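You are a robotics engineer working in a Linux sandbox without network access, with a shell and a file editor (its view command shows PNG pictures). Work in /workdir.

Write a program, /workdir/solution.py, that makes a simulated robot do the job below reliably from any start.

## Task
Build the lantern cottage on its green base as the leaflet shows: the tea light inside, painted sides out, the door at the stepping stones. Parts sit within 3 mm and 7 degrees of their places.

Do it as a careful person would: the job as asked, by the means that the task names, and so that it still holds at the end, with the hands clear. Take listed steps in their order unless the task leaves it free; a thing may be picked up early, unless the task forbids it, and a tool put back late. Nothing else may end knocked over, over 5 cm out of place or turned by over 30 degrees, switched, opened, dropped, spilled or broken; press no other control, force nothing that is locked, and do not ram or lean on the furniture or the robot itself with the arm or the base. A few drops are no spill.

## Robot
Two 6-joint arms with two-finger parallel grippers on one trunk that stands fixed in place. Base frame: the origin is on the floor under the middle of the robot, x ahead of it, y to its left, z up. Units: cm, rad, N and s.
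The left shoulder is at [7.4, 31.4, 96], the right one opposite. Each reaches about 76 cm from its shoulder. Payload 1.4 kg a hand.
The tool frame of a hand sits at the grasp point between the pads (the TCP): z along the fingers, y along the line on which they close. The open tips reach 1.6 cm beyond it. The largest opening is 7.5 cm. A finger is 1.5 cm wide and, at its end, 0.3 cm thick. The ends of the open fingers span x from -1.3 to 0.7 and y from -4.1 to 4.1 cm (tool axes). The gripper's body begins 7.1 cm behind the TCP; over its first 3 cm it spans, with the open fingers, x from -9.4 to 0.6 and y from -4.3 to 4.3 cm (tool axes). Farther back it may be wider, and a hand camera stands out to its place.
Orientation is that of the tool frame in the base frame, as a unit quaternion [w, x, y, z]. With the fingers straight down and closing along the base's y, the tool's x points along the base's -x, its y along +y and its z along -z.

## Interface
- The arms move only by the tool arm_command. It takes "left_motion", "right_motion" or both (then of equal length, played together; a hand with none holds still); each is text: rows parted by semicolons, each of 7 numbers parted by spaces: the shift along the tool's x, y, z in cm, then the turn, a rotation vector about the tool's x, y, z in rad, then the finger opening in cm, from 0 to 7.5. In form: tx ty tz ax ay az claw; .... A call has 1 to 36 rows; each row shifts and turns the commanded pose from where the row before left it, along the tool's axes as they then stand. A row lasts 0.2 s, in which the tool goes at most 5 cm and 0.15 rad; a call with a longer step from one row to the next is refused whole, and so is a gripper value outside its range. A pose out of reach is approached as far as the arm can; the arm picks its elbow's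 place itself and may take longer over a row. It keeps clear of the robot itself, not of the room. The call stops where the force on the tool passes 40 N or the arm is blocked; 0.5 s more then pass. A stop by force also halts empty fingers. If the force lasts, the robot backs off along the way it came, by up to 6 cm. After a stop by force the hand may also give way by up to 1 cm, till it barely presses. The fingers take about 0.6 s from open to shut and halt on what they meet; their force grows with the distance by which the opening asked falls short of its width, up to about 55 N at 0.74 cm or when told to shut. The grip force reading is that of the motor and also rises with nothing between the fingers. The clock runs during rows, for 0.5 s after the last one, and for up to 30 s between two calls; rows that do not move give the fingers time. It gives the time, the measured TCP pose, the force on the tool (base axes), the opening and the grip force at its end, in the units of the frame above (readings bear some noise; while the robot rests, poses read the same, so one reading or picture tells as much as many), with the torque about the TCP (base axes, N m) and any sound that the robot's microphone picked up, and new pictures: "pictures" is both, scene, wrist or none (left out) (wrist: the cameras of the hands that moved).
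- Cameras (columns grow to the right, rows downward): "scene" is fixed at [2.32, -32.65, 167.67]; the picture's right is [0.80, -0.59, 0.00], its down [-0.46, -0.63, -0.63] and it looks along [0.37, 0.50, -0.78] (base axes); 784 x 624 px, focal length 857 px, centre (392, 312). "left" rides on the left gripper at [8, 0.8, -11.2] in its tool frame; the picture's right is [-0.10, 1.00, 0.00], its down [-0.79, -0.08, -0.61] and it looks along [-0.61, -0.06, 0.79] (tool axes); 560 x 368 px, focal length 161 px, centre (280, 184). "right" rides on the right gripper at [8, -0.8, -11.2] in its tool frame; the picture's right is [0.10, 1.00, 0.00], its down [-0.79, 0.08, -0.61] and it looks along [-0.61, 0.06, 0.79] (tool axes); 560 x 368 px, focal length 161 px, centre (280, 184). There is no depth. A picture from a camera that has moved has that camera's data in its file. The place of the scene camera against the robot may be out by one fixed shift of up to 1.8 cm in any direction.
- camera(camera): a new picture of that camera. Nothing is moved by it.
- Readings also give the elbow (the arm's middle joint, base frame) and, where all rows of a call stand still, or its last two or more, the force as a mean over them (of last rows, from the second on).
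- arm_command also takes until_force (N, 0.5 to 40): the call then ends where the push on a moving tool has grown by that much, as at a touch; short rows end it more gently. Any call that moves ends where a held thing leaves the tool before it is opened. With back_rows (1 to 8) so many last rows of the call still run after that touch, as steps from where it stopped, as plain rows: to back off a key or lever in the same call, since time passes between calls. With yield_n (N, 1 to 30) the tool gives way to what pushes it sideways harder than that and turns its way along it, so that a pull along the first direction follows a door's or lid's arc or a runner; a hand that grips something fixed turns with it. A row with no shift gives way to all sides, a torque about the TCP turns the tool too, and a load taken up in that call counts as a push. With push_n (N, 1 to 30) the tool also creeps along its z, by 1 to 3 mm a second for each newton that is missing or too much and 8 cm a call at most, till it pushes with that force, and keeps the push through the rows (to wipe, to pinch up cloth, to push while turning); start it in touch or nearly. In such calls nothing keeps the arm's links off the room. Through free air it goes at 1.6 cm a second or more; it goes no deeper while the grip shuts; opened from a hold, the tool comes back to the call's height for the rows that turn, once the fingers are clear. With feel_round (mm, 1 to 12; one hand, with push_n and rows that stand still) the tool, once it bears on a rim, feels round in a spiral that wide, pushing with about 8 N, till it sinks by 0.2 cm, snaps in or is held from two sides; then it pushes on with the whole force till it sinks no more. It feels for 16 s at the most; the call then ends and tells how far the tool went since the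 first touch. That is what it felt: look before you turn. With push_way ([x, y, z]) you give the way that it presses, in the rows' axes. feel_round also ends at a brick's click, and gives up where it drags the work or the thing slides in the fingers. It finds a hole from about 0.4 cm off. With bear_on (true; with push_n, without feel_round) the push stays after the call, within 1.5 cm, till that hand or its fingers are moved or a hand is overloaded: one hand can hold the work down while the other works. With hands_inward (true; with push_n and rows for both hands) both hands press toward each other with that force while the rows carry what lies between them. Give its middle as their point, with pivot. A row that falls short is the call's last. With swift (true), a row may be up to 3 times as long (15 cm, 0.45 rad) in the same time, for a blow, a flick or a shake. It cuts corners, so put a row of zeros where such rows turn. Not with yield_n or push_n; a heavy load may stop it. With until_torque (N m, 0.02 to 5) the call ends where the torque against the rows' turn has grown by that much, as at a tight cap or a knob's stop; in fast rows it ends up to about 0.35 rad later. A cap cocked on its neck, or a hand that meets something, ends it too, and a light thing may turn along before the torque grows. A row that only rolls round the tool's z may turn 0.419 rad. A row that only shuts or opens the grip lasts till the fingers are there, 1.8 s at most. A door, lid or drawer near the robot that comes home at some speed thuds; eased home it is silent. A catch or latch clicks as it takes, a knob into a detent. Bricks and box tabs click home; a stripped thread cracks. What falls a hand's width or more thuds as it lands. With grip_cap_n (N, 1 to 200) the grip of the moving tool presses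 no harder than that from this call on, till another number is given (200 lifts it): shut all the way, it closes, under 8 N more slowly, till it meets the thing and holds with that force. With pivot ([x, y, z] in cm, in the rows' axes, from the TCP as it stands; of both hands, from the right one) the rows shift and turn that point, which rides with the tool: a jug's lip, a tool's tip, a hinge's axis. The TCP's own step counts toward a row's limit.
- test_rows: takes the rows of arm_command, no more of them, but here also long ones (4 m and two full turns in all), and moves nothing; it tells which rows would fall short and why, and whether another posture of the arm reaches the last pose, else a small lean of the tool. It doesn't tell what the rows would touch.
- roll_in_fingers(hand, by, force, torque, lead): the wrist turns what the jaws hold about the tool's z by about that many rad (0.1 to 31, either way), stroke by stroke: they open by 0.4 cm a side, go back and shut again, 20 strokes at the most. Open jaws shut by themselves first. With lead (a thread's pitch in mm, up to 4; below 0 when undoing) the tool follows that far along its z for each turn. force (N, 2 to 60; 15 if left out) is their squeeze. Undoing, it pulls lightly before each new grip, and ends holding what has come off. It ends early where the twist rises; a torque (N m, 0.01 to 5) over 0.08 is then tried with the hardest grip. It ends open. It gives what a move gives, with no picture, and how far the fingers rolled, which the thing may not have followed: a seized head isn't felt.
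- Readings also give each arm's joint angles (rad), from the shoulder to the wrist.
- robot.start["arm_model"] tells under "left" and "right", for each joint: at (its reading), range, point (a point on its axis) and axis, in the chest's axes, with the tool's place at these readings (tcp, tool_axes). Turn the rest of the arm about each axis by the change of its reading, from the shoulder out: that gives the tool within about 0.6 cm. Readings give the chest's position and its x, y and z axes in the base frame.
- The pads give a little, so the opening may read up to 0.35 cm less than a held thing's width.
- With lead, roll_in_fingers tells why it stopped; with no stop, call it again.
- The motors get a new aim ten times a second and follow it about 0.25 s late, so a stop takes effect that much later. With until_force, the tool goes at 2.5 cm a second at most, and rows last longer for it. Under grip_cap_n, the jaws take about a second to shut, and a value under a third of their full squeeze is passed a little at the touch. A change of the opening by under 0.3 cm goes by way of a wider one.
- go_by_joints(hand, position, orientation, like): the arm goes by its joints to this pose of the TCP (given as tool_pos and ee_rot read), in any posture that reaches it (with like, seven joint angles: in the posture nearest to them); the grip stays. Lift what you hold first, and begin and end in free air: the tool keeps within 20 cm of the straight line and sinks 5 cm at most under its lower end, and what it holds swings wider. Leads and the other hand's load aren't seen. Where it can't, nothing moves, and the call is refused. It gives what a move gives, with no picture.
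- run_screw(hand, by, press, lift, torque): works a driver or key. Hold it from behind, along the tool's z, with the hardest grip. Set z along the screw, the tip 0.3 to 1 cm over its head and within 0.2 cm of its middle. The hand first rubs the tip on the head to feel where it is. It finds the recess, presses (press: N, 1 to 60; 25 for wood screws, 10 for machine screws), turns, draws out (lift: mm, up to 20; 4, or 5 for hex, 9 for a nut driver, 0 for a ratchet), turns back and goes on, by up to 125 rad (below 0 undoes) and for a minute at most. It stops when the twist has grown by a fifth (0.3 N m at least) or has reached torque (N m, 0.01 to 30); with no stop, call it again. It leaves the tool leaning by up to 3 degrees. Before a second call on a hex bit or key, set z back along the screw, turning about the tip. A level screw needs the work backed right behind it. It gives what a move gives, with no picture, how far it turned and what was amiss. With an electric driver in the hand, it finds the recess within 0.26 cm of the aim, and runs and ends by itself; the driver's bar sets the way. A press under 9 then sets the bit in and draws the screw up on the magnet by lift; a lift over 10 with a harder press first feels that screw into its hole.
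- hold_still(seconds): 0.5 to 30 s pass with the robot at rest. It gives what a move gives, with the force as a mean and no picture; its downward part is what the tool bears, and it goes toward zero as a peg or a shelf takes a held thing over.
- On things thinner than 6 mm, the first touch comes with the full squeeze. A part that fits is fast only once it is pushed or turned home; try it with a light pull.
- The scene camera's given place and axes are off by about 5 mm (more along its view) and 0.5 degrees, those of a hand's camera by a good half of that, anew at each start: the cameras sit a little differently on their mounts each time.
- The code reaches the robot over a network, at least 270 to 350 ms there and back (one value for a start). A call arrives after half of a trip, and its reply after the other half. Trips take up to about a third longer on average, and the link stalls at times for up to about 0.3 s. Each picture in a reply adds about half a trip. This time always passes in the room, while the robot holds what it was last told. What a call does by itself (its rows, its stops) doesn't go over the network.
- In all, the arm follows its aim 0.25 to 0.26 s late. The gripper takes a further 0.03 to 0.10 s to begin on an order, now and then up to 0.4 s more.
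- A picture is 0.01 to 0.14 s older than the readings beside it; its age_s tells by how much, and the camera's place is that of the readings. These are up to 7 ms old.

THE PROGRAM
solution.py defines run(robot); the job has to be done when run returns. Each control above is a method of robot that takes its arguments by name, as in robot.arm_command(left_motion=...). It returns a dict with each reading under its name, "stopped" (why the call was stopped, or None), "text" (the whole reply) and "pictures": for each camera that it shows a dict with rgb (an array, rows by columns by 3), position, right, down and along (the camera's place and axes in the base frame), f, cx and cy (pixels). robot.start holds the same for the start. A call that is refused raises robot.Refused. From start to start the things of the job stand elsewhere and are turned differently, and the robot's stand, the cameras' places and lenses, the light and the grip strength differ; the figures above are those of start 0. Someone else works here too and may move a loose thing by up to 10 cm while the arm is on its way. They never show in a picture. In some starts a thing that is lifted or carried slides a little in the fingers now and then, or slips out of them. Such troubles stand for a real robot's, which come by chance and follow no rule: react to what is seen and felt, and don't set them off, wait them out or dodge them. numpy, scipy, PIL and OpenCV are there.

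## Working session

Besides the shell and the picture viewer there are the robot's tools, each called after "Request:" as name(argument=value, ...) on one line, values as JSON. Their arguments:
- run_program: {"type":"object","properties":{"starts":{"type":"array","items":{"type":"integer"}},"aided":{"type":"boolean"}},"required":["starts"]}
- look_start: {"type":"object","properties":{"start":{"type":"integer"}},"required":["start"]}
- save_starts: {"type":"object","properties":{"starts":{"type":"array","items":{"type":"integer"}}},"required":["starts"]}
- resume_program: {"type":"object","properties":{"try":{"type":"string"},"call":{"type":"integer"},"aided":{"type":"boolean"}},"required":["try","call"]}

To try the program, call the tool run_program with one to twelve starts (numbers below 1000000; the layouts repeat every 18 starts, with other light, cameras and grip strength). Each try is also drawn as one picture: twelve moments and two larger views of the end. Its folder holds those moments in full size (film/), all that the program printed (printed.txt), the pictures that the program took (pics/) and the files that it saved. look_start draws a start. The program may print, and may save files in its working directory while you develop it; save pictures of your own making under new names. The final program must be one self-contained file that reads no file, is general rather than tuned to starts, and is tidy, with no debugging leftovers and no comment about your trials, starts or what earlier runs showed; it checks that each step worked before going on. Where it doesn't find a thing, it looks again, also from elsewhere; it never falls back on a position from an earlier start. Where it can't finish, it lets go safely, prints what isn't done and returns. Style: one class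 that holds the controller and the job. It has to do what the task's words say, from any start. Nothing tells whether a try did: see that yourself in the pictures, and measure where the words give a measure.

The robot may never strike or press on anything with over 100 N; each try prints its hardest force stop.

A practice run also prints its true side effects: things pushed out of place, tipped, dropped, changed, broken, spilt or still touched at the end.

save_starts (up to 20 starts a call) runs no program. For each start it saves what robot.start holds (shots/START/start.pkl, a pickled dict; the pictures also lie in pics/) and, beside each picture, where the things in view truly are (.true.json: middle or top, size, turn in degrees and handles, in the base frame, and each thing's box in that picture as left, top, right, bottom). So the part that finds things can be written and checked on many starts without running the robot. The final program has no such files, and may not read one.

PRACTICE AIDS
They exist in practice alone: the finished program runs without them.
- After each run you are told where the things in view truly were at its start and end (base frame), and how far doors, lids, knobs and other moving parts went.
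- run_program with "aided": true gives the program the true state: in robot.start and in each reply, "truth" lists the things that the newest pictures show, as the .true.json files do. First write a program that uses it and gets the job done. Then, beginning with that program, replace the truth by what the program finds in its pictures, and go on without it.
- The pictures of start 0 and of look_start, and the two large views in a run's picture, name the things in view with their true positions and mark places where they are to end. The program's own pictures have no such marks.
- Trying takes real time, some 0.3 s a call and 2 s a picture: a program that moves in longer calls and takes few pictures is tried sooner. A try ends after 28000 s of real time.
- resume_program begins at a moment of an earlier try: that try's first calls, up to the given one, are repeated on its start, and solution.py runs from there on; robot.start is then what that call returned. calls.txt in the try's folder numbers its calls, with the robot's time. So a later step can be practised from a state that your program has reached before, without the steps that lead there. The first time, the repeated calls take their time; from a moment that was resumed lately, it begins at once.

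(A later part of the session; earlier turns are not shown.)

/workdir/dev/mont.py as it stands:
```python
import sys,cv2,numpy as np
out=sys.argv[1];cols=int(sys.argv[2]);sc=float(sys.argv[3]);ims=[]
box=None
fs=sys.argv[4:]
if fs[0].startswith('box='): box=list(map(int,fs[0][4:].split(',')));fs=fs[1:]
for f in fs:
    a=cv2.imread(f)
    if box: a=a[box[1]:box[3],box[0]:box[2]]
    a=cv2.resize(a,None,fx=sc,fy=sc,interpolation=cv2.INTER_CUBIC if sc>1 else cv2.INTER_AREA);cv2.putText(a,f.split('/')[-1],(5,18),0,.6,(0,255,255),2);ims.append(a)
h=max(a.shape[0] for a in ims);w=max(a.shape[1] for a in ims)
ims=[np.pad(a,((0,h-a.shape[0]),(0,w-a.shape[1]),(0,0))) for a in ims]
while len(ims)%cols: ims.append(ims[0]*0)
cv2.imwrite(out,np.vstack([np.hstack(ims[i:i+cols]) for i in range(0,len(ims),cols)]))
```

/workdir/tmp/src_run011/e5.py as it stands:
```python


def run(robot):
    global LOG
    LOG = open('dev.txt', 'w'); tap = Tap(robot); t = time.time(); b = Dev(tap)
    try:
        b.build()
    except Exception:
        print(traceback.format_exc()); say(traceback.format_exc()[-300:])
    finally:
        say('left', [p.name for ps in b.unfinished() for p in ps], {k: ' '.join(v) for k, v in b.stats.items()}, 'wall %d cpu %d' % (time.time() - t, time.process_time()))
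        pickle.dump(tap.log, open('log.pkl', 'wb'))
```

```bash
cd /workdir && cat src/x_dev.py src/e5.py; cat tmp/v.py
```

```text
# ================================================================ development harness
import pickle, time, os, traceback, copy, sys
np.set_printoptions(precision=2, suppress=True, linewidth=220)
UNITS = np.array([1, 1, 1, 1 / DEG, 1 / DEG, 1 / DEG])


def true_things(tr):
    W = {}
    for t in tr:
        n = t['name'].replace('cottage ', '').replace('electric ', '').replace('slotted ', '')
        if n not in MODELS: continue
        T = shift(*t['centre'][:2], t['foot_top_z'][0]) @ turn('z', t['yaw'] * DEG)
        if n == 'base': T = T @ shift(-1.99, 1.19)
        W.setdefault(n, []).append(T)
    return W


class Tap:
    def __init__(s, robot):
        s.r = robot; s.start = robot.start; s.Refused = robot.Refused; s.log = [('start', {}, robot.start)]; s.truth = robot.start.get('truth')
    def __getattr__(s, name):
        def call(**kw):
            r = getattr(s.r, name)(**kw); s.log.append((name, kw, r))
            if r.get('truth'): s.truth = r['truth']
            if r.get('stopped'): print('   STOPPED', r['stopped'])
            for line in r['text'].split('\n'):
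                if 'sound' in line or 'heard' in line or 'thud' in line or 'reach' in line or 'leant' in line: print('   TEXT', line)
            return r
        return call


def draw(view, k=2):
    a = cv2.resize(view.image.astype(np.uint8), None, fx=k, fy=k, interpolation=cv2.INTER_CUBIC)
    m = edge_marks(view, [b.name for b in view.bodies[2:]], 2.5)
    if m is None: return a[:, :, ::-1]
    edge_errors(view, match_edges(view, m, 2.5), {}, .6)
    for u, h in zip(m.pixel, m.hit / m.weight):
        cv2.circle(a, tuple(np.round(((u + .5) * k - .5) * 16).astype(int).tolist()), 12, (0, 255, 255) if h > .5 else (255, 0, 0), -1, cv2.LINE_AA, 4)
    return a[:, :, ::-1]


def six(v): return '[' + ' '.join('%.2f' % x for x in v * UNITS) + ']'


def truth_of(tr, item):
    key = item.name.split()[-1] if 'wall' in item.name or 'stand' in item.name else item.name
    c = [t for t in tr or [] if key in t['name'] and 'foot_top_z' in t]
    return min(c, key=lambda t: size(np.array(t['centre']) - where(item)[:3, 3])) if c else None


def mid(item):
    P = carry(where(item), item.shape.points); return (P.min(0) + P.max(0)) / 2


class Dev(CottageBuilder):
    n = 0; current = None; save = True; stats = {}; snaps = []; repeats = 1
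    def examine(s, views, wanted=None, crowded=False):
        memo = {id(x): x for x in [*MODELS.values(), *KINDS.values(), *WALL_KINDS, s.reply] + [v.image for v in views]}
        if len(views) == 1:
            v = views[0]; st = {k: getattr(s, k) for k in ('things', 'tools', 'cameras', 'grips', 'errors', 'table', 'mounts', 'opening', 'margin', 'future')}
            s.snaps.append((s.n + 1, len(s.robot.log) - 1, copy.deepcopy((st, altered(v, image=None), wanted, crowded), memo)))
        t = time.process_time(); seen = super().examine(views, wanted, crowded)
        for v in views:
            s.n += 1
            if s.save: cv2.imwrite('look%03d.jpg' % s.n, draw(v))
        h = v.tool.name; ld = s.load(h); extra = ''
        if ld:
            extra = ' grip ' + six(between(np.eye(4), ld.parent.pose))
            T, B = truth_of(s.robot.truth, ld), truth_of(s.robot.truth, s.things['base'])
            if T and B:
                e = mid(ld) - T['centre'] - (carry(where(s.things['base']), np.array([[1.99, -1.19, 0]]))[0] - (*B['centre'][:2], 74))
                P = carry(where(ld), ld.shape.points)[:, 2]
                extra += ' err [%.2f %.2f %.2f %.2f]' % (*e @ v.tool.pose[:3, :3], np.ptp(P) - np.ptp(T['foot_top_z']))
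            if s.current and s.current[0] is ld:
                w = s.current[1].way; R = inverse((where(w.carrier) if w.carrier else np.eye(4)) @ w.seat) @ where(ld); c = (carry(R, w.corner) - w.corner)[0]
                c[:2] *= np.where(w.sides, w.sides, 1)
                extra += ' rel ' + six(np.r_[c, between(np.eye(4), R)[3:]])
        if h in s.aims: extra += ' lag ' + six(offset(v.tool.reading, s.aims[h]))
        print('  look', s.n, 'c%d' % (len(s.robot.log) - 1), 't%d' % s.reply['time_s'], 'surp', six(offset(v.tool.prior, v.tool.pose)) + extra,
              ', '.join('%s %d %.2f' % (k, x.length, x.share) for k, x in seen.items() if x.length > 10 and (x.share < .65 or (ld and k == ld.name) or len(views) > 1)),
              'LOST' * any(i.lost for i in s.things.values()), *[i.name for i in s.things.values() if i.lost], '%.1fs' % (time.process_time() - t))
        return seen
    def check_grip(s, part, views):
        g = part.parent; old = g.prior; fresh = g.cov[0, 0] > IN_FINGERS[0, 0] * 2; super().check_grip(part, views); d = between(old, g.prior)
        if size(d) > 1e-6: print('   fresh' if fresh else '   SLID', six(d))
        if size(d) > 1e-6 and not fresh: s.stat(part, '~')
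    def stat(s, part, what): s.stats.setdefault(''.join(w[0] for w in part.name.split()).upper(), []).append(what)
    def find(s, item, views, *a, **k):
        old = where(item); best = super().find(item, views, *a, **k)
        print('   find', item.name, a, k, 'none' if not best else 'merit %d at %s moved %s' % (best.merit, where(item)[:3, 3], six(offset(old, where(item)))))
        return best
    def follow(s, item, views):
        was = item.placed; ok = super().follow(item, views)
        if was != item.placed: print('   PLACED', item.name, item.placed, 'lost' * item.lost, six(between(item.kind.ways[0].seat, item.pose))); s.stat(item, '+' if item.placed else 'UNSEATED')
        return ok
    def plan(s, part):
        t = time.process_time(); p = super().plan(part)
        print(' plan', part.name, p.hand, '%.1f' % p.cost, 'way', p.way.index, 'give', between(np.eye(4), p.give)[3:] / DEG, 'grasp', p.grasp[:3, 3], p.grasp[:3, 2], '%.1fs' % (time.process_time() - t))
        return p
    def tr(s, part):
        t = truth_of(s.robot.truth, part)
        if t: print('   TRUTH', (t['centre'], t.get('yaw'), t.get('tilt'), t.get('foot_top_z')))
    def pick(s, part, plan):
        print('PICK', part.name, plan.hand, 'c%d' % (len(s.robot.log) - 1)); s.current = None
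        super().pick(part, plan); print('   width', s.reply[plan.hand + '_gripper_width'])
    def place(s, part, plan):
        print('PLACE', part.name, plan.hand, 'way', plan.way.index, 'c%d' % (len(s.robot.log) - 1)); s.current = part, plan
        super().place(part, plan)
        print('RESULT', part.name, 'held' if s.load(plan.hand) else ('seated' if part.placed else 'table' if not plan.way.carrier else 'NOT SEATED')); s.tr(part)
        if not plan.way.carrier: s.stat(part, 'T')
    def lead_in(s, hand, part, way):
        s.n0 = s.n; ok = super().lead_in(hand, part, way); print('   caught', ok, 'looks', s.n - s.n0)
        if not ok: s.stat(part, 'x')
        return ok
    def seat_of(s, part):
        ok = super().seat_of(part)
        if sys._getframe(1).f_code.co_name != 'settle': return ok
        print('   sunk', bool(ok)); s.tr(part); s.stat(part, 'ok' if ok else 'high'); part.oks = getattr(part, 'oks', 0) + bool(ok)
        if ok: part.failures = 0
        return ok if part.oks >= s.repeats else None
    def back_off(s):
        s.stats.setdefault('!', []).append(LAST[0][9:]); super().back_off()


def dev_run(robot):
    global LOG
    LOG = open('dev.txt', 'w'); tap = Tap(robot); t = time.time(); b = Dev(tap)
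    try:
        b.build()
    except Exception:
        print(traceback.format_exc()); say(traceback.format_exc()[-300:])
    finally:
        say(LAST[0], ' | '.join(k + ' ' + ' '.join(v) for k, v in b.stats.items())[:500], 'wall %d cpu %d' % (time.time() - t, time.process_time()))
        pickle.dump(tap.log, open('log.pkl', 'wb')); pickle.dump((b.snaps, MODELS), open('snaps.pkl', 'wb'))


LOG = None; LAST = ['']; say = print
def print(*a):
    LAST[0] = ' '.join(map(str, a))
    if LOG: say(*a, file=LOG, flush=True)
    else: say(*a)

run = dev_run
# compact view of dev.txt: v.py RUN FROM TO [fields]   fields: s(urp) g(rip) r(el) l(ag) v(isible) t(ruth) p(lan)
import sys,re
run,a,b=sys.argv[1],int(sys.argv[2]),int(sys.argv[3]); F=sys.argv[4] if len(sys.argv)>4 else 'rt'
n=0
def sh(m,k=1): return '['+' '.join(('%.2f'%float(x)).replace('0.','.',1) if i<3 and abs(float(x))<1 else '%.1f'%float(x) for i,x in enumerate(m.split()))+']'
for l in open(f'/workdir/runs/{run}/dev.txt'):
    l=l.rstrip()
    m=re.match(r'  look (\d+) c(\d+) t(\d+) (.*)',l)
    if m: n=int(m[1])
    if not a<=n<=b: continue
    l=l.replace("window gable","WG").replace("door gable","DG").replace("first wall","W1").replace("second wall","W2").replace("tea light","TL")
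    if m:
        rest=re.match(r'  look (\d+) c(\d+) t(\d+) (.*)',l)[4]; o=f' {n} c{m[2]}'
        for k in ('surp','grip','err','rel','lag'):
            mm=re.search(k+r' \[([^\]]*)\]',rest)
            if mm:
                rest=rest.replace(mm[0],'')
                if k[0] in F: o+=' '+k[0]+sh(mm[1])
        rest=re.sub(r' *[\d.]+s$','',rest).strip()
        if 'v' in F: o+=' '+rest.replace(' 0.',' .')
        elif 'LOST' in rest: o+=' '+rest[rest.index('LOST'):]
        if 'L' not in F and len(o)>12: print(o)
    elif 'TRUTH' in l:
        if 't' in F: print('  T',re.sub(r'[\[\],]','',l[9:]).replace('.0 ',' '))
    elif l.startswith(' plan'):
        if 'p' in F: print(l)
    else: print(l[:170])
```

Request:
run_program(starts=[0,1,2,3,4,5,6,7], aided=true)

```text
start 0: the program ran to its end; ended at 560 s after 261 calls; force stops 0; side effects: none; picture: runs/013_start0/film.png
truly, at the start (base frame, cm): cottage base middle [44.3, 15.6, 76.1], turned 101.0 degrees; door gable middle [56.1, 36.3, 80.0], turned -80.0 degrees; cottage wall middle [49.2, 35.1, 77.7], turned -80.0 degrees; window gable middle [54.5, -2.1, 80.0], turned -87.0 degrees; cottage wall middle [47.5, -2.4, 77.7], turned -87.0 degrees; cottage roof middle [43.2, 53.2, 78.5], turned -67.0 degrees; chimney middle [62.2, -0.5, 75.4], turned 0.0 degrees; electric tea light middle [38.0, -7.1, 75.8], turned 29.0 degrees; slotted stand middle [52.6, 35.7, 74.8], turned -80.0 degrees; door middle [-15.0, 72.2, 99.9], turned to 0.0 degrees (shut 0.0, open 100.0)
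truly, at the end (base frame, cm): cottage base middle [44.4, 15.6, 76.1], turned 101.0 degrees; door gable middle [47.9, 14.3, 80.5], turned 101.0 degrees; cottage wall middle [44.2, 9.6, 78.2], turned 11.0 degrees; window gable middle [39.2, 12.7, 80.5], turned -79.0 degrees; cottage roof middle [43.6, 13.5, 84.3], turned 101.0 degrees; chimney middle [40.1, 12.9, 89.1], turned 9.0 degrees; slotted stand middle [52.4, 35.7, 74.8], turned -80.0 degrees
truly, parts that move: door turns from 0 (shut) to 100 (open) degrees: 0 at the start, 0 to 0 on the way, 0 at the end; door lever turns from 0 (shut) to 40 (open) degrees: -0 at the start, -0 to -0 on the way, -0 at the end
The cottage is built. ! the fingers missed the chimney. the right hand doesn't get to its aim. the chimney is out of reach. the window gable is not where it was. the left hand doesn't get to its aim. the window gable is not where it was. | TL ok | WG x ~ ok | SW ok | FW ok | DG ok | R T ok | C ok wall 802 cpu 101

start 1: the program ran to its end; ended at 637 s after 332 calls; force stops 0; side effects: none; picture: runs/013_start1/film.png
truly, at the start (base frame, cm): cottage base middle [54.1, 2.1, 76.1], turned -102.0 degrees; door gable middle [55.2, 22.0, 80.0], turned -111.0 degrees; cottage wall middle [48.7, 24.5, 77.7], turned -111.0 degrees; window gable middle [61.8, -19.2, 80.0], turned -97.0 degrees; cottage wall middle [54.8, -18.3, 77.7], turned -97.0 degrees; cottage roof middle [50.2, 44.4, 78.5], turned -68.0 degrees; chimney middle [40.2, -0.8, 75.4], turned -42.0 degrees; electric tea light middle [44.0, -17.3, 75.8], turned -74.0 degrees; slotted stand middle [52.0, 23.3, 74.8], turned -111.0 degrees; slotted stand middle [58.3, -18.7, 74.8], turned -97.0 degrees
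truly, at the end (base frame, cm): cottage base middle [54.3, 2.1, 76.1], turned -103.0 degrees; door gable middle [51.7, 4.8, 80.5], turned -103.0 degrees; window gable middle [60.2, 2.7, 80.5], turned 77.0 degrees; cottage wall middle [55.1, 0.1, 78.2], turned -13.0 degrees; cottage roof middle [56.0, 3.8, 84.3], turned -104.0 degrees; chimney middle [59.6, 2.9, 89.1], turned -13.0 degrees; electric tea light middle [55.9, 3.8, 77.0], turned 92.0 degrees; door lever middle [13.9, 57.2, 102.1], turned to -0.0 degrees (shut 0.0, open 40.0); slotted stand middle [51.9, 23.3, 74.8], turned -111.0 degrees; slotted stand middle [57.9, -18.7, 74.8], turned -97.0 degrees
truly, parts that move: door lever turns from 0 (shut) to 40 (open) degrees: -0 at the start, -0 to -0 on the way, -0 at the end
The cottage is built. TL T ok | WG T ~ high x x T high ok | SW x ok | FW T ok | DG ok | R ok | C ok wall 1031 cpu 115

start 2: the program ran to its end; ended at 381 s after 176 calls; force stops 0; side effects: none; picture: runs/013_start2/film.png
truly, at the start (base frame, cm): cottage base middle [44.1, 12.8, 76.1], turned 178.0 degrees; door gable middle [55.6, 32.7, 80.0], turned -99.0 degrees; cottage wall middle [48.7, 33.7, 77.7], turned -99.0 degrees; window gable middle [56.6, -3.3, 80.0], turned -90.0 degrees; cottage wall middle [49.6, -3.2, 77.7], turned -90.0 degrees; cottage roof middle [36.6, 51.1, 78.5], turned -146.0 degrees; chimney middle [50.5, -17.9, 75.4], turned -142.0 degrees; electric tea light middle [40.0, -1.7, 75.8], turned 161.0 degrees; slotted stand middle [52.1, 33.2, 74.8], turned -99.0 degrees; slotted stand middle [53.1, -3.3, 74.8], turned -90.0 degrees
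truly, at the end (base frame, cm): cottage base middle [44.1, 12.8, 76.1], turned 178.0 degrees; door gable middle [46.3, 16.0, 80.5], turned 178.0 degrees; window gable middle [46.0, 7.1, 80.5], turned -2.0 degrees; cottage wall middle [42.3, 11.6, 78.2], turned -92.0 degrees; cottage roof middle [46.1, 11.6, 84.3], turned 178.0 degrees; chimney middle [46.1, 8.1, 89.0], turned -92.0 degrees; slotted stand middle [52.0, 33.2, 74.8], turned -99.0 degrees
The cottage is built. TL ok | WG ok UNSEATED + | ! the window gable is not where it was. | FW ok | SW ok | DG ok | R ok | C ok wall 615 cpu 73

start 3: the program ran to its end; ended at 715 s after 380 calls; force stops 0; side effects: none; picture: runs/013_start3/film.png
truly, at the start (base frame, cm): cottage base middle [51.9, -2.6, 76.1], turned -167.0 degrees; door gable middle [50.8, 18.2, 80.0], turned -88.0 degrees; cottage wall middle [43.8, 18.0, 77.7], turned -88.0 degrees; window gable middle [60.1, -22.8, 80.0], turned -95.0 degrees; cottage wall middle [53.1, -22.2, 77.7], turned -95.0 degrees; cottage roof middle [44.8, 33.0, 78.5], turned 178.0 degrees; chimney middle [37.9, -12.0, 75.4], turned 53.0 degrees; electric tea light middle [38.9, -24.9, 75.8], turned 150.0 degrees; slotted stand middle [47.3, 18.1, 74.8], turned -88.0 degrees; slotted stand middle [56.6, -22.5, 74.8], turned -95.0 degrees
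truly, at the end (base frame, cm): cottage base middle [51.9, -2.6, 76.1], turned -167.0 degrees; door gable middle [53.1, 0.9, 80.5], turned -167.0 degrees; cottage wall middle [50.4, -4.2, 78.2], turned -76.0 degrees; window gable middle [55.1, -7.6, 80.5], turned 13.0 degrees; cottage roof middle [54.2, -3.5, 84.3], turned -167.0 degrees; chimney middle [55.0, -7.0, 89.1], turned 103.0 degrees; electric tea light middle [54.1, -3.3, 77.0], turned -165.0 degrees; slotted stand middle [47.3, 18.1, 74.8], turned -88.0 degrees; slotted stand middle [56.6, -22.5, 74.8], turned -96.0 degrees; door middle [-15.0, 52.2, 99.9], turned to 0.0 degrees (shut 0.0, open 100.0)
truly, parts that move: door turns from 0 (shut) to 100 (open) degrees: 0 at the start, 0 to 0 on the way, 0 at the end; door lever turns from 0 (shut) to 40 (open) degrees: -0 at the start, -0 to -0 on the way, -0 at the end
The cottage is built. TL ok | WG high ok | SW ~ ok | FW T high ~ high high T ok | DG ~ ok | R T ~ ok UNSEATED high ok UNSEATED high ok | C ok wall 1175 cpu 140

start 4: the program ran to its end; ended at 595 s after 286 calls; force stops 0; side effects: none; picture: runs/013_start4/film.png
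truly, at the start (base frame, cm): cottage base middle [53.7, 8.5, 76.1], turned -86.0 degrees; door gable middle [56.7, 25.1, 80.0], turned -90.0 degrees; cottage wall middle [49.7, 25.0, 77.7], turned -90.0 degrees; window gable middle [54.0, -14.9, 80.0], turned -127.0 degrees; cottage wall middle [48.4, -10.7, 77.7], turned -127.0 degrees; cottage roof middle [62.0, 41.9, 78.5], turned -174.0 degrees; chimney middle [62.5, -23.9, 75.4], turned 97.0 degrees; electric tea light middle [52.3, -30.8, 75.8], turned 31.0 degrees; door lever middle [13.9, 62.2, 102.1], turned to -0.0 degrees (shut 0.0, open 40.0); slotted stand middle [53.2, 25.0, 74.8], turned -90.0 degrees; door middle [-15.0, 62.2, 99.9], turned to 0.0 degrees (shut 0.0, open 100.0)
truly, at the end (base frame, cm): cottage base middle [53.7, 8.5, 76.1], turned -86.0 degrees; door gable middle [50.4, 10.3, 80.5], turned -86.0 degrees; cottage wall middle [55.1, 6.8, 78.2], turned 4.0 degrees; window gable middle [59.2, 10.9, 80.5], turned 94.0 degrees; cottage wall middle [54.6, 14.3, 78.2], turned -176.0 degrees; cottage roof middle [54.9, 10.6, 84.3], turned -86.0 degrees; chimney middle [58.5, 10.8, 89.1], turned 95.0 degrees; slotted stand middle [52.9, 25.0, 74.8], turned -90.0 degrees; slotted stand middle [50.9, -12.6, 74.8], turned -127.0 degrees
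truly, parts that move: door lever turns from 0 (shut) to 40 (open) degrees: -0 at the start, -0 to -0 on the way, -0 at the end; door turns from 0 (shut) to 100 (open) degrees: 0 at the start, 0 to 0 on the way, 0 at the end
The cottage is built. C T ok | TL T high ok | WG T ok | SW ok | FW ok | DG ~ ok | R T ok UNSEATED + | ! the roof is not where it was. wall 875 cpu 108

start 5: the program ran to its end; ended at 459 s after 220 calls; force stops 0; side effects: none; picture: runs/013_start5/film.png
truly, at the start (base frame, cm): cottage base middle [47.2, 13.5, 76.1], turned 91.0 degrees; door gable middle [52.0, 35.6, 80.0], turned -69.0 degrees; cottage wall middle [45.5, 33.1, 77.7], turned -69.0 degrees; window gable middle [59.5, -5.5, 80.0], turned -109.0 degrees; cottage wall middle [52.9, -3.2, 77.7], turned -109.0 degrees; cottage roof middle [46.0, 54.8, 78.5], turned -96.0 degrees; chimney middle [40.7, -21.4, 75.4], turned -129.0 degrees; electric tea light middle [44.2, -7.7, 75.8], turned 155.0 degrees; slotted stand middle [48.7, 34.3, 74.8], turned -69.0 degrees; leaflet middle [69.7, 27.5, 87.3], turned -91.0 degrees
truly, at the end (base frame, cm): cottage base middle [47.1, 13.5, 76.1], turned 90.0 degrees; door gable middle [50.4, 11.5, 80.5], turned 90.0 degrees; window gable middle [41.5, 11.5, 80.5], turned -90.0 degrees; cottage wall middle [46.0, 7.7, 78.2], turned 0.0 degrees; cottage roof middle [46.0, 11.5, 84.3], turned 90.0 degrees; chimney middle [42.5, 11.5, 89.0], turned 0.0 degrees; slotted stand middle [48.5, 34.2, 74.8], turned -69.0 degrees
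truly, parts that move: door lever turns from 0 (shut) to 40 (open) degrees: -0 at the start, -0 to -0 on the way, -0 at the end
The cottage is built. TL ok | WG ok | SW ok | FW ~ ok | DG ~ T ok | R T ~ ok | C ok wall 720 cpu 85

start 6: the program ran to its end; ended at 655 s after 354 calls; force stops 0; side effects: none; picture: runs/013_start6/film.png
truly, at the start (base frame, cm): cottage base middle [55.7, 7.6, 76.1], turned -8.0 degrees; door gable middle [57.3, 26.4, 80.0], turned -86.0 degrees; cottage wall middle [50.3, 26.0, 77.7], turned -86.0 degrees; window gable middle [59.1, -10.9, 80.0], turned -87.0 degrees; cottage wall middle [52.1, -11.2, 77.7], turned -87.0 degrees; cottage roof middle [45.9, 45.7, 78.5], turned -146.0 degrees; chimney middle [54.6, -21.8, 75.4], turned -105.0 degrees; electric tea light middle [38.7, -8.5, 75.8], turned 24.0 degrees; slotted stand middle [53.8, 26.2, 74.8], turned -86.0 degrees
truly, at the end (base frame, cm): cottage base middle [54.6, 7.5, 76.1], turned -4.0 degrees; door gable middle [52.3, 4.4, 80.5], turned -4.0 degrees; window gable middle [53.0, 13.3, 80.5], turned 176.0 degrees; cottage wall middle [48.8, 9.2, 78.2], turned -94.0 degrees; cottage roof middle [52.7, 8.8, 84.3], turned -4.0 degrees; chimney middle [53.0, 12.3, 89.1], turned -95.0 degrees; door lever middle [13.9, 62.2, 102.1], turned to -0.0 degrees (shut 0.0, open 40.0); slotted stand middle [53.6, 26.2, 74.8], turned -86.0 degrees
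truly, parts that move: door lever turns from 0 (shut) to 40 (open) degrees: -0 at the start, -0 to -0 on the way, -0 at the end
The cottage is built. C T ok | TL ok | WG ~ x x x ~ ~ T ok | FW ok | SW ~ ok | DG ok | R high ~ high high T ok | ! the roof slipped out of the fingers. wall 1068 cpu 119

start 7: the program ran to its end; ended at 1096 s after 434 calls; force stops 0; side effects: none; picture: runs/013_start7/film.png
truly, at the start (base frame, cm): cottage base middle [49.2, 4.1, 76.1], turned 91.0 degrees; door gable middle [51.7, 23.2, 80.0], turned -89.0 degrees; cottage wall middle [44.7, 23.1, 77.7], turned -89.0 degrees; window gable middle [54.8, -16.4, 80.0], turned -100.0 degrees; cottage wall middle [47.9, -15.2, 77.7], turned -100.0 degrees; cottage roof middle [37.2, 39.8, 78.5], turned 138.0 degrees; chimney middle [48.9, -30.6, 75.4], turned -91.0 degrees; electric tea light middle [34.4, -9.9, 75.8], turned -36.0 degrees; slotted stand middle [51.3, -15.8, 74.8], turned -100.0 degrees; slotted stand middle [48.2, 23.1, 74.8], turned -89.0 degrees; leaflet middle [71.4, -5.5, 87.3], turned -84.0 degrees
truly, at the end (base frame, cm): cottage base middle [49.1, 4.1, 76.1], turned 91.0 degrees; door gable middle [37.9, -15.1, 79.3], turned -64.0 degrees; cottage wall middle [48.0, -1.7, 78.2], turned 1.0 degrees; window gable middle [43.6, 2.1, 80.5], turned -90.0 degrees; cottage wall middle [48.1, 5.9, 78.2], turned -179.0 degrees; cottage roof middle [37.2, 39.8, 78.5], turned 138.0 degrees; chimney middle [48.9, -30.6, 75.4], turned -91.0 degrees; slotted stand middle [48.2, 23.1, 74.8], turned -88.0 degrees; slotted stand middle [51.2, -15.8, 74.8], turned -100.0 degrees
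truly, parts that move: door lever turns from 0 (shut) to 40 (open) degrees: -0 at the start, -0 to -0 on the way, -0 at the end
Not in place: door gable, roof, chimney. TL ok | WG ok | SW x ~ ~ x ~ ok | FW ok | DG T T T T T T T T T T | ! the door gable is not where it was. the door gable is not where it was. the door gable is not where it was. the door gable is not where it was. the door gable is not where it was. the door gable is not where it was. the door gable is not where it was. the door gable is not where it was. the door gable is not where it was. the door gable is not where it was. the door gable is not where it was. the door gable is not where it was. wall 1464 cpu 181
```

```bash
cd /workdir && sed -n 480,548p src/c_job.py; ls runs | tail -12
```

```text
                self.find(item, views, fallen=True)

    def examine(self, views, wanted=None, crowded=False):
        """Corrects the poses of the hands and the things by the views; tells how well each thing was seen."""
        tools = [view.tool for view in views]
        held = self.load(tools[-1].name)
        urgent = [item.name for item in lineage(wanted)] if wanted else []
        starts = [tool.pose for tool in tools]
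        for stages in (WIDE if np.trace(tools[0].cov[3:, 3:]) > (2.5 * DEG)**2 else NEAR, WIDE):
            marks = [item for item in self.stage(views) if item is not held and item is not wanted]
            for tool, start in zip(tools, starts):
                tool.pose = start
            seen = fit(views, tools, marks, stages)
            strays = [item.name for item in marks if seen[item.name].length > 14 and seen[item.name].share < 0.42]
            if len(strays) < sum(one.length > 14 for one in seen.values()) / 2 or stages is WIDE:
                break
        for item in self.things.values():
            if (item.lost or item.name in strays + urgent) and not (item.parent and missing(item.parent)):
                self.review(item, views, item.name in urgent)
        if held and not crowded:
            self.check_grip(held, views)
        things = self.stage(views)
        free = [item for item in things if not any(item.parent is grip for grip in self.grips.values())]
        seen = fit(views, tools + free + ([held.parent] if held else []), things, FINE)
        for item in free:
            if not item.placed:
                item.prior = item.pose
        for tool in tools:
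            self.errors[tool.name].append((tool.reading, offset(tool.reading, tool.pose)))
        return seen

    def check_grip(self, part, views):
        """Finds how the part lies between the pads, along which it may have slid."""
        grip = part.parent
        self.stage(views)
        best, prior, fresh = None, grip.prior, grip.cov[0, 0] > IN_FINGERS[0, 0] * 2
        for cov, stages in ((JUST_TAKEN if fresh else IN_FINGERS, FINE), (9 * JUST_TAKEN, NEAR), (SLID, WIDE)):
            expect(grip, prior, cov)
            seen = fit(views, [grip], [part], stages)[part.name]
            merit = seen.length * (seen.share - 0.4)
            if not best or merit > best.merit + 2 + 0.06 * seen.length:
                best = Record(merit=merit, pose=grip.pose, slid=fresh or bool(best))
            if seen.share > 0.8:
                break
        expect(grip, step(between(np.eye(4), best.pose) * (1, 0, 1, 0, 1, 0)) if best.slid else prior, IN_FINGERS)
        grip.pose = best.pose

    def look(self, hand, wanted=None, crowded=False):
        """Takes and uses a picture; where it is crowded around a held part, that is taken not to have slid."""
        return self.examine([self.view(hand)], wanted, crowded)

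    def survey(self):
        """Finds the base from both hands, which ties their views together, and then the other things."""
        base, views, sightings = self.things["base"], [], []
        for hand, pose in LOOKOUTS:
            self.travel(hand, pose)
            views.append(self.view(hand))
            self.cameras[hand].prior = self.cameras[hand].pose
            self.stage(views)
            fit(views[-1:], [self.cameras[hand]], [self.tools[hand]], NEAR)
            best = self.find(base, views[-1:])
            if best and best.merit > 15:
                sightings.append((best, views[-1]))
            if len(views) % 4 == 0 and len({view.tool.name for _, view in sightings}) == 2:
                break
        if not sightings:
            raise Setback("the base was not found")
        surest = max((best for best, _ in sightings), key=lambda best: best.merit)
        expect(base, surest.level, 100 * ON_TABLE)
011_start2
011_start7
012_start2
012_start7
013_start0
013_start1
013_start2
013_start3
013_start4
013_start5
013_start6
013_start7
```

```bash
cd /workdir && grep -n "PICK door" runs/013_start7/dev.txt | head -3; awk '/PICK door/{c++} c>=1 && c<=3' runs/013_start7/dev.txt | cut -c1-230 | head -70
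```

```text
130:PICK door gable left c141
147:PICK door gable left c163
154:PICK door gable right c167
PICK door gable left c141
  look 62 c144 t316 surp [-0.18 -0.18 -0.16 0.00 -0.41 0.05] lag [0.07 -0.14 -0.14 -0.09 -0.04 -0.09]   0.2s
  look 63 c146 t319 surp [-0.05 -0.15 0.06 0.01 -0.04 -0.07] lag [-0.12 -0.02 -0.04 0.17 0.02 -0.26]   0.2s
  look 64 c148 t322 surp [0.01 0.00 0.01 -0.01 -0.06 0.03] lag [-0.00 -0.12 -0.01 0.30 0.03 -0.02]   0.2s
   fresh [0.08 0.00 0.02 0.00 0.16 0.00]
  look 65 c151 t326 surp [-0.00 -0.01 -0.10 0.16 0.09 0.01] grip [0.23 -0.02 -0.14 -0.08 0.25 -0.08] err [0.01 0.16 0.11 -0.08] lag [0.09 -0.12 0.27 -0.09 -0.37 -0.30] door gable 53 0.81  0.2s
   width 1.14
 plan door gable left 7.7 way None give [0. 0. 0.] grasp [-0.25 -0.02  7.11] [-0.18  0.   -0.98] 0.6s
PLACE door gable left way None c151
  look 66 c154 t338 surp [0.25 -0.19 -0.04 0.29 0.31 0.46] grip [0.21 -0.01 -0.13 -0.17 0.19 -0.01] err [-0.10 0.03 -0.02 -0.19] rel [-0.11 -0.18 3.88 0.16 -0.47 0.57] lag [0.04 -0.06 0.09 -0.24 0.02 -0.15] door gable 60 0.73  0.4
  look 67 c156 t341 surp [-0.02 0.02 0.06 -0.05 0.12 0.06] grip [0.19 -0.01 -0.13 -0.08 0.23 -0.04] err [-0.10 -0.02 -0.04 -0.10] rel [0.14 0.08 1.49 0.17 -0.30 0.42] lag [0.04 -0.10 0.07 -0.32 0.04 -0.35] door gable 60 0.71  0.4s
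  look 68 c158 t344 surp [0.01 0.00 -0.03 0.05 -0.04 0.03] grip [0.21 -0.01 -0.13 -0.10 0.22 -0.01] err [-0.07 0.04 -0.03 -0.12] rel [0.04 0.02 0.57 -0.13 -0.09 0.16] lag [0.04 -0.02 -0.00 -0.06 0.05 -0.14] door gable 60 0.74  0.3
  look 69 c160 t346 surp [-0.01 -0.00 0.03 0.03 0.01 -0.04] grip [0.20 -0.01 -0.13 -0.07 0.27 -0.04] err [-0.06 0.02 -0.11 -0.12] rel [0.05 0.04 0.15 -0.11 -0.13 0.07] lag [0.05 -0.03 -0.41 -0.05 0.15 -0.09] door gable 60 0.72  0.
  look 70 c163 t352 surp [-0.06 -0.11 0.01 0.03 0.03 -0.35] lag [0.07 0.10 0.07 0.03 0.23 -0.21]   0.3s
RESULT door gable table
   TRUTH ([34.1, 0.9, 79.3], 93.0, 0, [74.0, 84.6])
 plan door gable left 2.6 way 3 give [0. 0. 0.] grasp [0.  0.  8.3] [-0.94  0.   -0.34] 0.2s
PICK door gable left c163
   find door gable (13,) {} none
  look 71 c165 t358 surp [-0.02 0.08 0.18 0.03 0.00 -0.31] lag [0.07 0.06 0.03 -0.40 -0.09 0.07] base 201 0.61, leaflet 18 0.37, door gable 82 0.56  1.1s
   find door gable (13,) {} merit 2 at [34.16  0.75 73.96] moved [-0.02 -0.16 -0.04 0.21 0.13 179.95]
  look 72 c167 t362 surp [0.05 0.02 0.10 -0.01 0.11 0.24] lag [0.00 0.12 -0.12 0.03 -0.00 -0.43] base 178 0.62, window gable's stand 21 0.64  1.1s
Setback: the door gable is not where it was.
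 plan door gable right 7.6 way None give [0. 0. 0.] grasp [0.  0.  8.3] [-0.17  0.   -0.98] 1.1s
PICK door gable right c167
  look 73 c170 t380 surp [-0.01 0.19 -0.18 0.10 -0.26 -0.06] lag [0.15 -0.06 -0.00 -0.11 -0.02 -0.17]   0.4s
  look 74 c172 t384 surp [0.01 0.04 -0.06 -0.03 -0.12 -0.01] lag [-0.10 0.08 0.09 0.06 -0.10 -0.20]   0.3s
  look 75 c174 t386 surp [-0.00 0.00 -0.01 -0.00 -0.00 0.01] lag [0.08 -0.05 -0.07 0.04 0.01 -0.14]   0.4s
   fresh [0.04 0.00 -0.04 0.00 -0.27 0.00]
  look 76 c177 t391 surp [-0.04 0.02 -0.04 -0.04 0.02 0.17] grip [0.06 0.01 -0.12 0.57 -0.41 -0.17] err [0.16 0.09 0.00 -0.11] lag [-0.07 0.10 0.29 0.47 -0.37 0.02] door gable 71 0.88  0.3s
   width 1.18
 plan door gable right 7.6 way None give [0. 0. 0.] grasp [-0.08  0.01  8.19] [-0.17 -0.01 -0.99] 0.7s
PLACE door gable right way None c177
  look 77 c180 t401 surp [-0.05 0.13 -0.09 -0.29 -0.53 0.64] grip [0.04 -0.00 -0.11 0.33 -0.37 -0.17] err [-0.21 0.21 0.04 0.01] rel [0.00 -0.02 4.05 -0.77 0.37 0.50] lag [0.05 0.07 -0.14 -0.01 0.09 0.18] door gable 70 0.79  0.2s
  look 78 c182 t404 surp [-0.00 0.00 0.04 -0.11 0.00 0.01] grip [0.04 0.00 -0.11 0.35 -0.42 -0.13] err [-0.27 0.24 -0.02 -0.12] rel [0.03 0.16 1.49 0.29 -0.01 -0.32] lag [0.12 0.01 0.04 -0.10 -0.28 0.29] door gable 70 0.75  0.2s
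  look 79 c184 t406 surp [0.01 -0.02 0.01 0.10 0.05 -0.09] grip [0.04 0.00 -0.12 0.36 -0.33 -0.09] err [-0.23 0.27 -0.06 -0.12] rel [-0.03 -0.05 0.63 -0.18 -0.14 -0.02] lag [-0.03 0.02 -0.02 0.00 0.22 -0.10] door gable 71 0.73  0.
  look 80 c186 t409 surp [0.00 -0.02 0.01 0.01 -0.01 -0.01] grip [0.04 0.00 -0.12 0.32 -0.35 -0.05] err [-0.25 0.22 -0.05 -0.12] rel [-0.03 -0.00 0.12 -0.24 -0.11 -0.05] lag [0.02 0.03 -0.42 -0.16 0.14 0.02] door gable 70 0.72  0.
  look 81 c189 t414 surp [0.05 -0.05 -0.01 0.10 -0.09 -0.22] lag [-0.21 0.00 -0.14 -0.22 0.09 0.18]   0.2s
RESULT door gable table
   TRUTH ([34.0, -17.0, 79.3], -77.0, 0, [74.0, 84.6])
 plan door gable left 2.6 way 3 give [0. 0. 0.] grasp [0.  0.  8.3] [-0.94  0.   -0.34] 0.2s
```

```bash
cd /workdir && python tmp/v.py 013_start7 81 125 vt | cut -c1-200; python dev/mont.py tmp/m.png 2 0.6 runs/013_start7/look071.jpg runs/013_start7/look072.jpg runs/013_start7/look082.jpg runs/013_start7/look083.jpg
```

```text
RESULT DG table
  T (34 -17 79.3 -77 0 74 84.6)
PICK DG left c189
 82 c192 leaflet 20 .62
 83 c194 leaflet 14 .46, DG 113 .35
   find DG (13,) {} merit 10 at [ 33.98 -17.05  74.01] moved [-0.05 0.02 0.01 0.34 -0.41 179.51]
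 84 c196 leaflet 14 .51
Setback: the DG is not where it was.
PICK DG right c196
   find DG (13,) {} merit 11 at [ 33.91 -17.12  73.89] moved [-0.11 -0.03 -0.11 -0.00 0.01 178.79]
 85 c200 W2 77 .58
Setback: the DG is not where it was.
PICK DG left c200
 86 c203 leaflet 20 .64
 87 c205 leaflet 14 .49, DG 95 .42
   find DG (13,) {} merit 10 at [ 33.99 -17.02  74.08] moved [-0.08 0.13 0.08 0.60 -1.63 179.24]
 88 c207 leaflet 14 .48
Setback: the DG is not where it was.
PICK DG right c207
   find DG (13,) {} merit 12 at [ 33.88 -17.09  73.65] moved [-0.13 0.08 -0.35 -0.28 0.29 178.77]
Setback: the DG is not where it was.
PICK DG left c210
 90 c213 leaflet 20 .62
 91 c215 leaflet 14 .49, DG 75 .56
   find DG (13,) {} merit 5 at [ 34.63 -16.59  74.  ] moved [0.58 0.57 0.00 -0.25 0.76 -171.26]
 92 c217 leaflet 14 .51, DG 181 .60
Setback: the DG is not where it was.
PICK DG right c219
   fresh [-0.01 0.00 0.01 0.00 -0.03 0.00]
 97 c229 DG 60 .69
   width 1.18
PLACE DG right way None c229
 98 c232 leaflet 61 .64, DG 61 .84
 99 c234 DG 61 .83
 100 c236 DG 61 .85
 101 c238 DG 56 .84
RESULT DG table
  T (33 -11.9 79.3 98 0 74 84.6)
PICK DG left c241
   find DG (13,) {} merit 5 at [ 32.71 -12.21  74.17] moved [-0.37 -0.18 0.17 0.95 -0.43 179.71]
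 103 c244 leaflet 19 .57
Setback: the DG is not where it was.
PICK DG right c244
   fresh [0.03 0.00 0.00 0.00 -0.02 0.00]
 107 c254 DG 78 .89
   width 1.18
PLACE DG right way None c254
 108 c257 DG 73 .83
 109 c259 DG 73 .80
 110 c261 DG 74 .79
 111 c263 DG 67 .79
RESULT DG table
  T (36.8 -24.9 79.3 -85 0 74 84.6)
PICK DG left c266
   find DG (13,) {} merit 12 at [ 36.89 -25.11  73.96] moved [0.05 -0.20 -0.04 -0.23 -0.13 -179.07]
 113 c269 leaflet 20 .55
Setback: the DG is not where it was.
PICK DG right c269
   fresh [-0.04 0.00 0.05 0.00 0.25 0.00]
 117 c279 DG 67 .70
   width 1.18
PLACE DG right way None c279
 118 c282 DG 63 .83
 119 c284 DG 63 .82
 120 c286 DG 63 .81
 121 c288 DG 65 .83
RESULT DG table
  T (35 -12.2 79.3 109 0 74 84.6)
PICK DG left c291
   find DG (13,) {} merit 7 at [ 35.01 -13.99  74.26] moved [0.01 -1.77 0.26 -2.38 -1.47 -178.86]
 123 c294 leaflet 23 .50
Setback: the DG is not where it was.
PICK DG right c294
 125 c299 DG 93 .59
```

View /workdir/tmp/m.png

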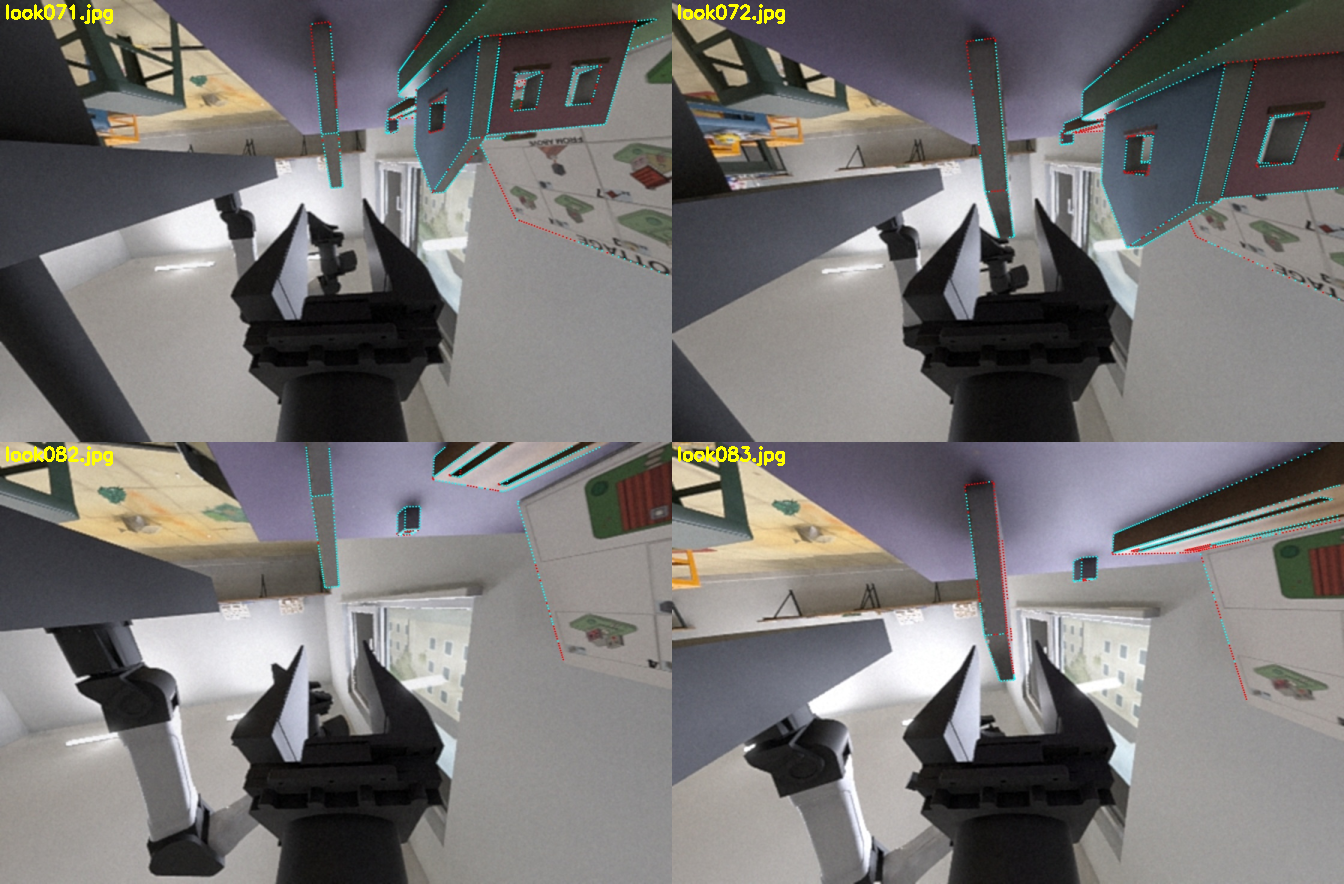

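```bash
cd /workdir && python tmp/v.py 013_start0 1 42 svtp | cut -c1-190
```

```text
 4 c10 s[-.25 .04 -.14 -6.5 -0.1 4.2] base 1366 .90, leaflet 248 .88, WG's stand 507 .83, WG 184 .86, W1 260 .81, DG's stand 414 .84, DG 293 .88, W2 330 .88, roof 443 .87, TL 65 .89, chimney
 plan chimney left 15.3 way None give [  0.   0. -24.] grasp [0.  0.  2.4] [ 0.64  0.   -0.77] 1.2s
PICK chimney left c10
 5 c13 s[-.19 .02 -.22 0.8 0.2 0.3] leaflet 49 .43, WG's stand 87 .56
 6 c15 s[.05 .00 -.08 -0.4 -0.2 -0.1] leaflet 27 .44
 7 c17 s[-.05 -.11 .05 -0.0 -0.1 -0.1] leaflet 31 .47, WG 225 .64
Setback: the fingers missed the chimney.
 8 c21 s[-.02 .06 -.07 0.1 -0.1 0.2] leaflet 44 .39
 plan chimney right 15.4 way None give [  0.   0. -24.] grasp [0.  0.  2.4] [ 0.    0.77 -0.64] 1.7s
PICK chimney right c21
 9 c24 s[.41 -.19 -.50 -1.1 -0.2 -0.0] WG's stand 172 .60, W1 238 .19
   find roof (13,) {} none
 10 c26 s[-.02 .19 -.15 0.2 0.1 -0.3] base 250 .48, WG's stand 349 .46, W1 23 .05 LOST WG roof
 11 c28 s[-.03 .04 .00 0.1 -0.1 -0.2] base 258 .47, WG's stand 355 .45 LOST WG W1 roof
Setback: the right hand doesn't get to its aim.
 12 c31 s[.12 -.15 .01 -0.1 0.0 0.0] 
 plan chimney left 145.9 way None give [  0.   0. -12.] grasp [0.  0.  2.4] [ 0.77  0.   -0.64] 1.8s
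Setback: the chimney is out of reach.
 plan TL left 2.5 way 1 give [0. 0. 0.] grasp [0.  0.  2.7] [ 0.  0. -1.] 0.2s
PICK TL left c31
 13 c33 s[.01 .45 -.22 0.9 -0.4 -0.1] 
 14 c35 s[-.02 -.04 .02 0.1 0.1 -0.1] W1 66 .61
 15 c37 s[.04 .05 .04 -0.1 0.1 0.1] W1 63 .62
   fresh [-0.15 0.00 0.10 0.00 0.38 0.00]
 16 c40 s[-.01 -.00 -.05 0.0 0.1 -0.1] TL 66 .88
   width 3.58
 plan TL left 1.9 way 10 give [0. 0. 0.] grasp [0.14 0.05 2.76] [-0.01 -0.   -1.  ] 0.0s
PLACE TL left way 10 c40
 17 c42 s[.09 -.11 .21 -0.4 -0.2 -0.4] TL 63 .77
 18 c44 s[.01 -.01 .09 -0.0 -0.2 -0.0] TL 65 .69
 19 c46 s[.01 -.00 -.07 0.1 -0.0 -0.0] TL 59 .66
 20 c48 s[.01 -.05 .02 -0.2 0.1 -0.2] TL 40 .69
   caught True looks 1
 21 c51 s[-.02 .13 .01 -0.2 -0.1 0.3] TL 43 .76
   sunk True
  T (43.6 13.5 77.1 66 1 75.2 79.0)
 22 c54 s[-.04 -.06 -.02 -0.5 0.0 -0.1] W1 23 .55
RESULT TL seated
  T (43.6 13.5 77 66 0 75.2 78.9)
 plan WG left 6.2 way 3 give [10.  0.  0.] grasp [0.  0.  7.2] [ 0.87  0.   -0.5 ] 0.3s
PICK WG left c54
 23 c56 s[.05 -.14 -.16 -0.1 0.5 -0.4] WG 59 .49
 24 c58 s[-.01 .14 -.01 -0.1 -0.1 -0.0] WG 59 .37
 25 c60 s[-.00 .01 -.00 0.0 -0.0 -0.1] WG's stand 332 .61 LOST WG
Setback: the WG is not where it was.
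 26 c62 s[-.07 -.05 -.05 0.2 -0.1 0.1] WG's stand 264 .60 LOST WG
 27 c65 s[.21 .01 -.45 -0.6 0.0 -0.3] 
 plan WG left 5.6 way 3 give [10.  0.  0.] grasp [0.  0.  7.2] [ 0.87  0.   -0.5 ] 0.4s
PICK WG left c65
 28 c68 s[.03 .09 .10 -0.0 -0.0 0.2] WG 59 .53
 29 c70 s[-.00 .06 .05 -0.1 -0.1 0.0] WG 54 .45
 30 c72 s[-.00 .02 .01 0.1 -0.2 0.1] WG 78 .56
 31 c74 s[.01 .02 .05 0.2 -0.1 0.1] WG 83 .56
 32 c76 s[-.02 .00 .02 0.0 -0.1 0.0] WG 77 .53
 33 c78 s[.01 .01 -.06 -0.0 0.0 0.0] WG 79 .59
Setback: the left hand doesn't get to its aim.
 34 c80 s[-.07 -.11 -.02 -0.0 0.0 -0.2] WG 80 .34
 plan WG left 7.6 way 3 give [10.  0.  0.] grasp [0.  0.  8.3] [ 0.94  0.   -0.34] 1.6s
PICK WG left c80
 35 c82 s[.07 .08 .03 0.0 -0.0 0.1] WG's stand 226 .64, WG 54 .26
   find WG's stand (13,) {} none
 36 c84 s[-.01 .00 .02 0.3 0.2 0.1] LOST WG's stand
Setback: the WG is not where it was.
 37 c86 s[-.06 -.05 .02 0.1 0.1 -0.0] LOST WG's stand
 38 c89 s[-.02 .02 .02 -0.0 -0.1 0.1] 
 plan WG right 2.5 way 0 give [0. 0. 0.] grasp [0.  0.  8.3] [-0.94  0.   -0.34] 0.4s
PICK WG right c89
 39 c91 s[.01 .79 -.49 0.6 -0.1 0.4] DG 12 .65
 40 c93 s[.10 .00 -.17 -0.1 0.1 -0.1] 
 41 c95 s[.02 .05 -.05 0.0 0.1 0.1] 
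   fresh [0.13 0.00 -0.11 0.00 0.63 0.00]
 42 c98 s[.01 -.03 -.10 0.0 -0.1 0.1] WG 92 .87, DG's stand 10 .61
   width 1.16
 plan WG right 0.0 way 0 give [0. 0. 0.] grasp [-0.3   0.01  7.98] [-0.94 -0.   -0.34] 0.0s
PLACE WG right way 0 c98
   find base (13,) {} merit 88 at [43.63 13.47 74.63] moved [-0.08 0.31 0.62 -0.98 1.61 0.06]
```

```bash
cd /workdir && R=runs/013_start0; python dev/mont.py tmp/m.png 2 0.6 $R/look006.jpg $R/look007.jpg $R/look008.jpg $R/look009.jpg $R/look010.jpg $R/look012.jpg; grep -n "" $R/calls.txt | sed -n 15,33p | cut -c1-160
```

```text
15:15 63.9 s camera
16:16 65.6 s arm_command
17:17 65.9 s camera
18:18 67.5 s arm_command
19:19 68.7 s arm_command
20:20 71.3 s arm_command
21:21 71.6 s camera
22:22 80.6 s arm_command
23:23 87.2 s arm_command
24:24 87.5 s camera
25:25 91.3 s arm_command
26:26 91.5 s camera
27:27 96.9 s arm_command
28:28 97.2 s camera
29:29 105.4 s arm_command
30:30 108.3 s arm_command
31:31 108.7 s camera
32:32 119.5 s arm_command
33:33 119.8 s camera
```

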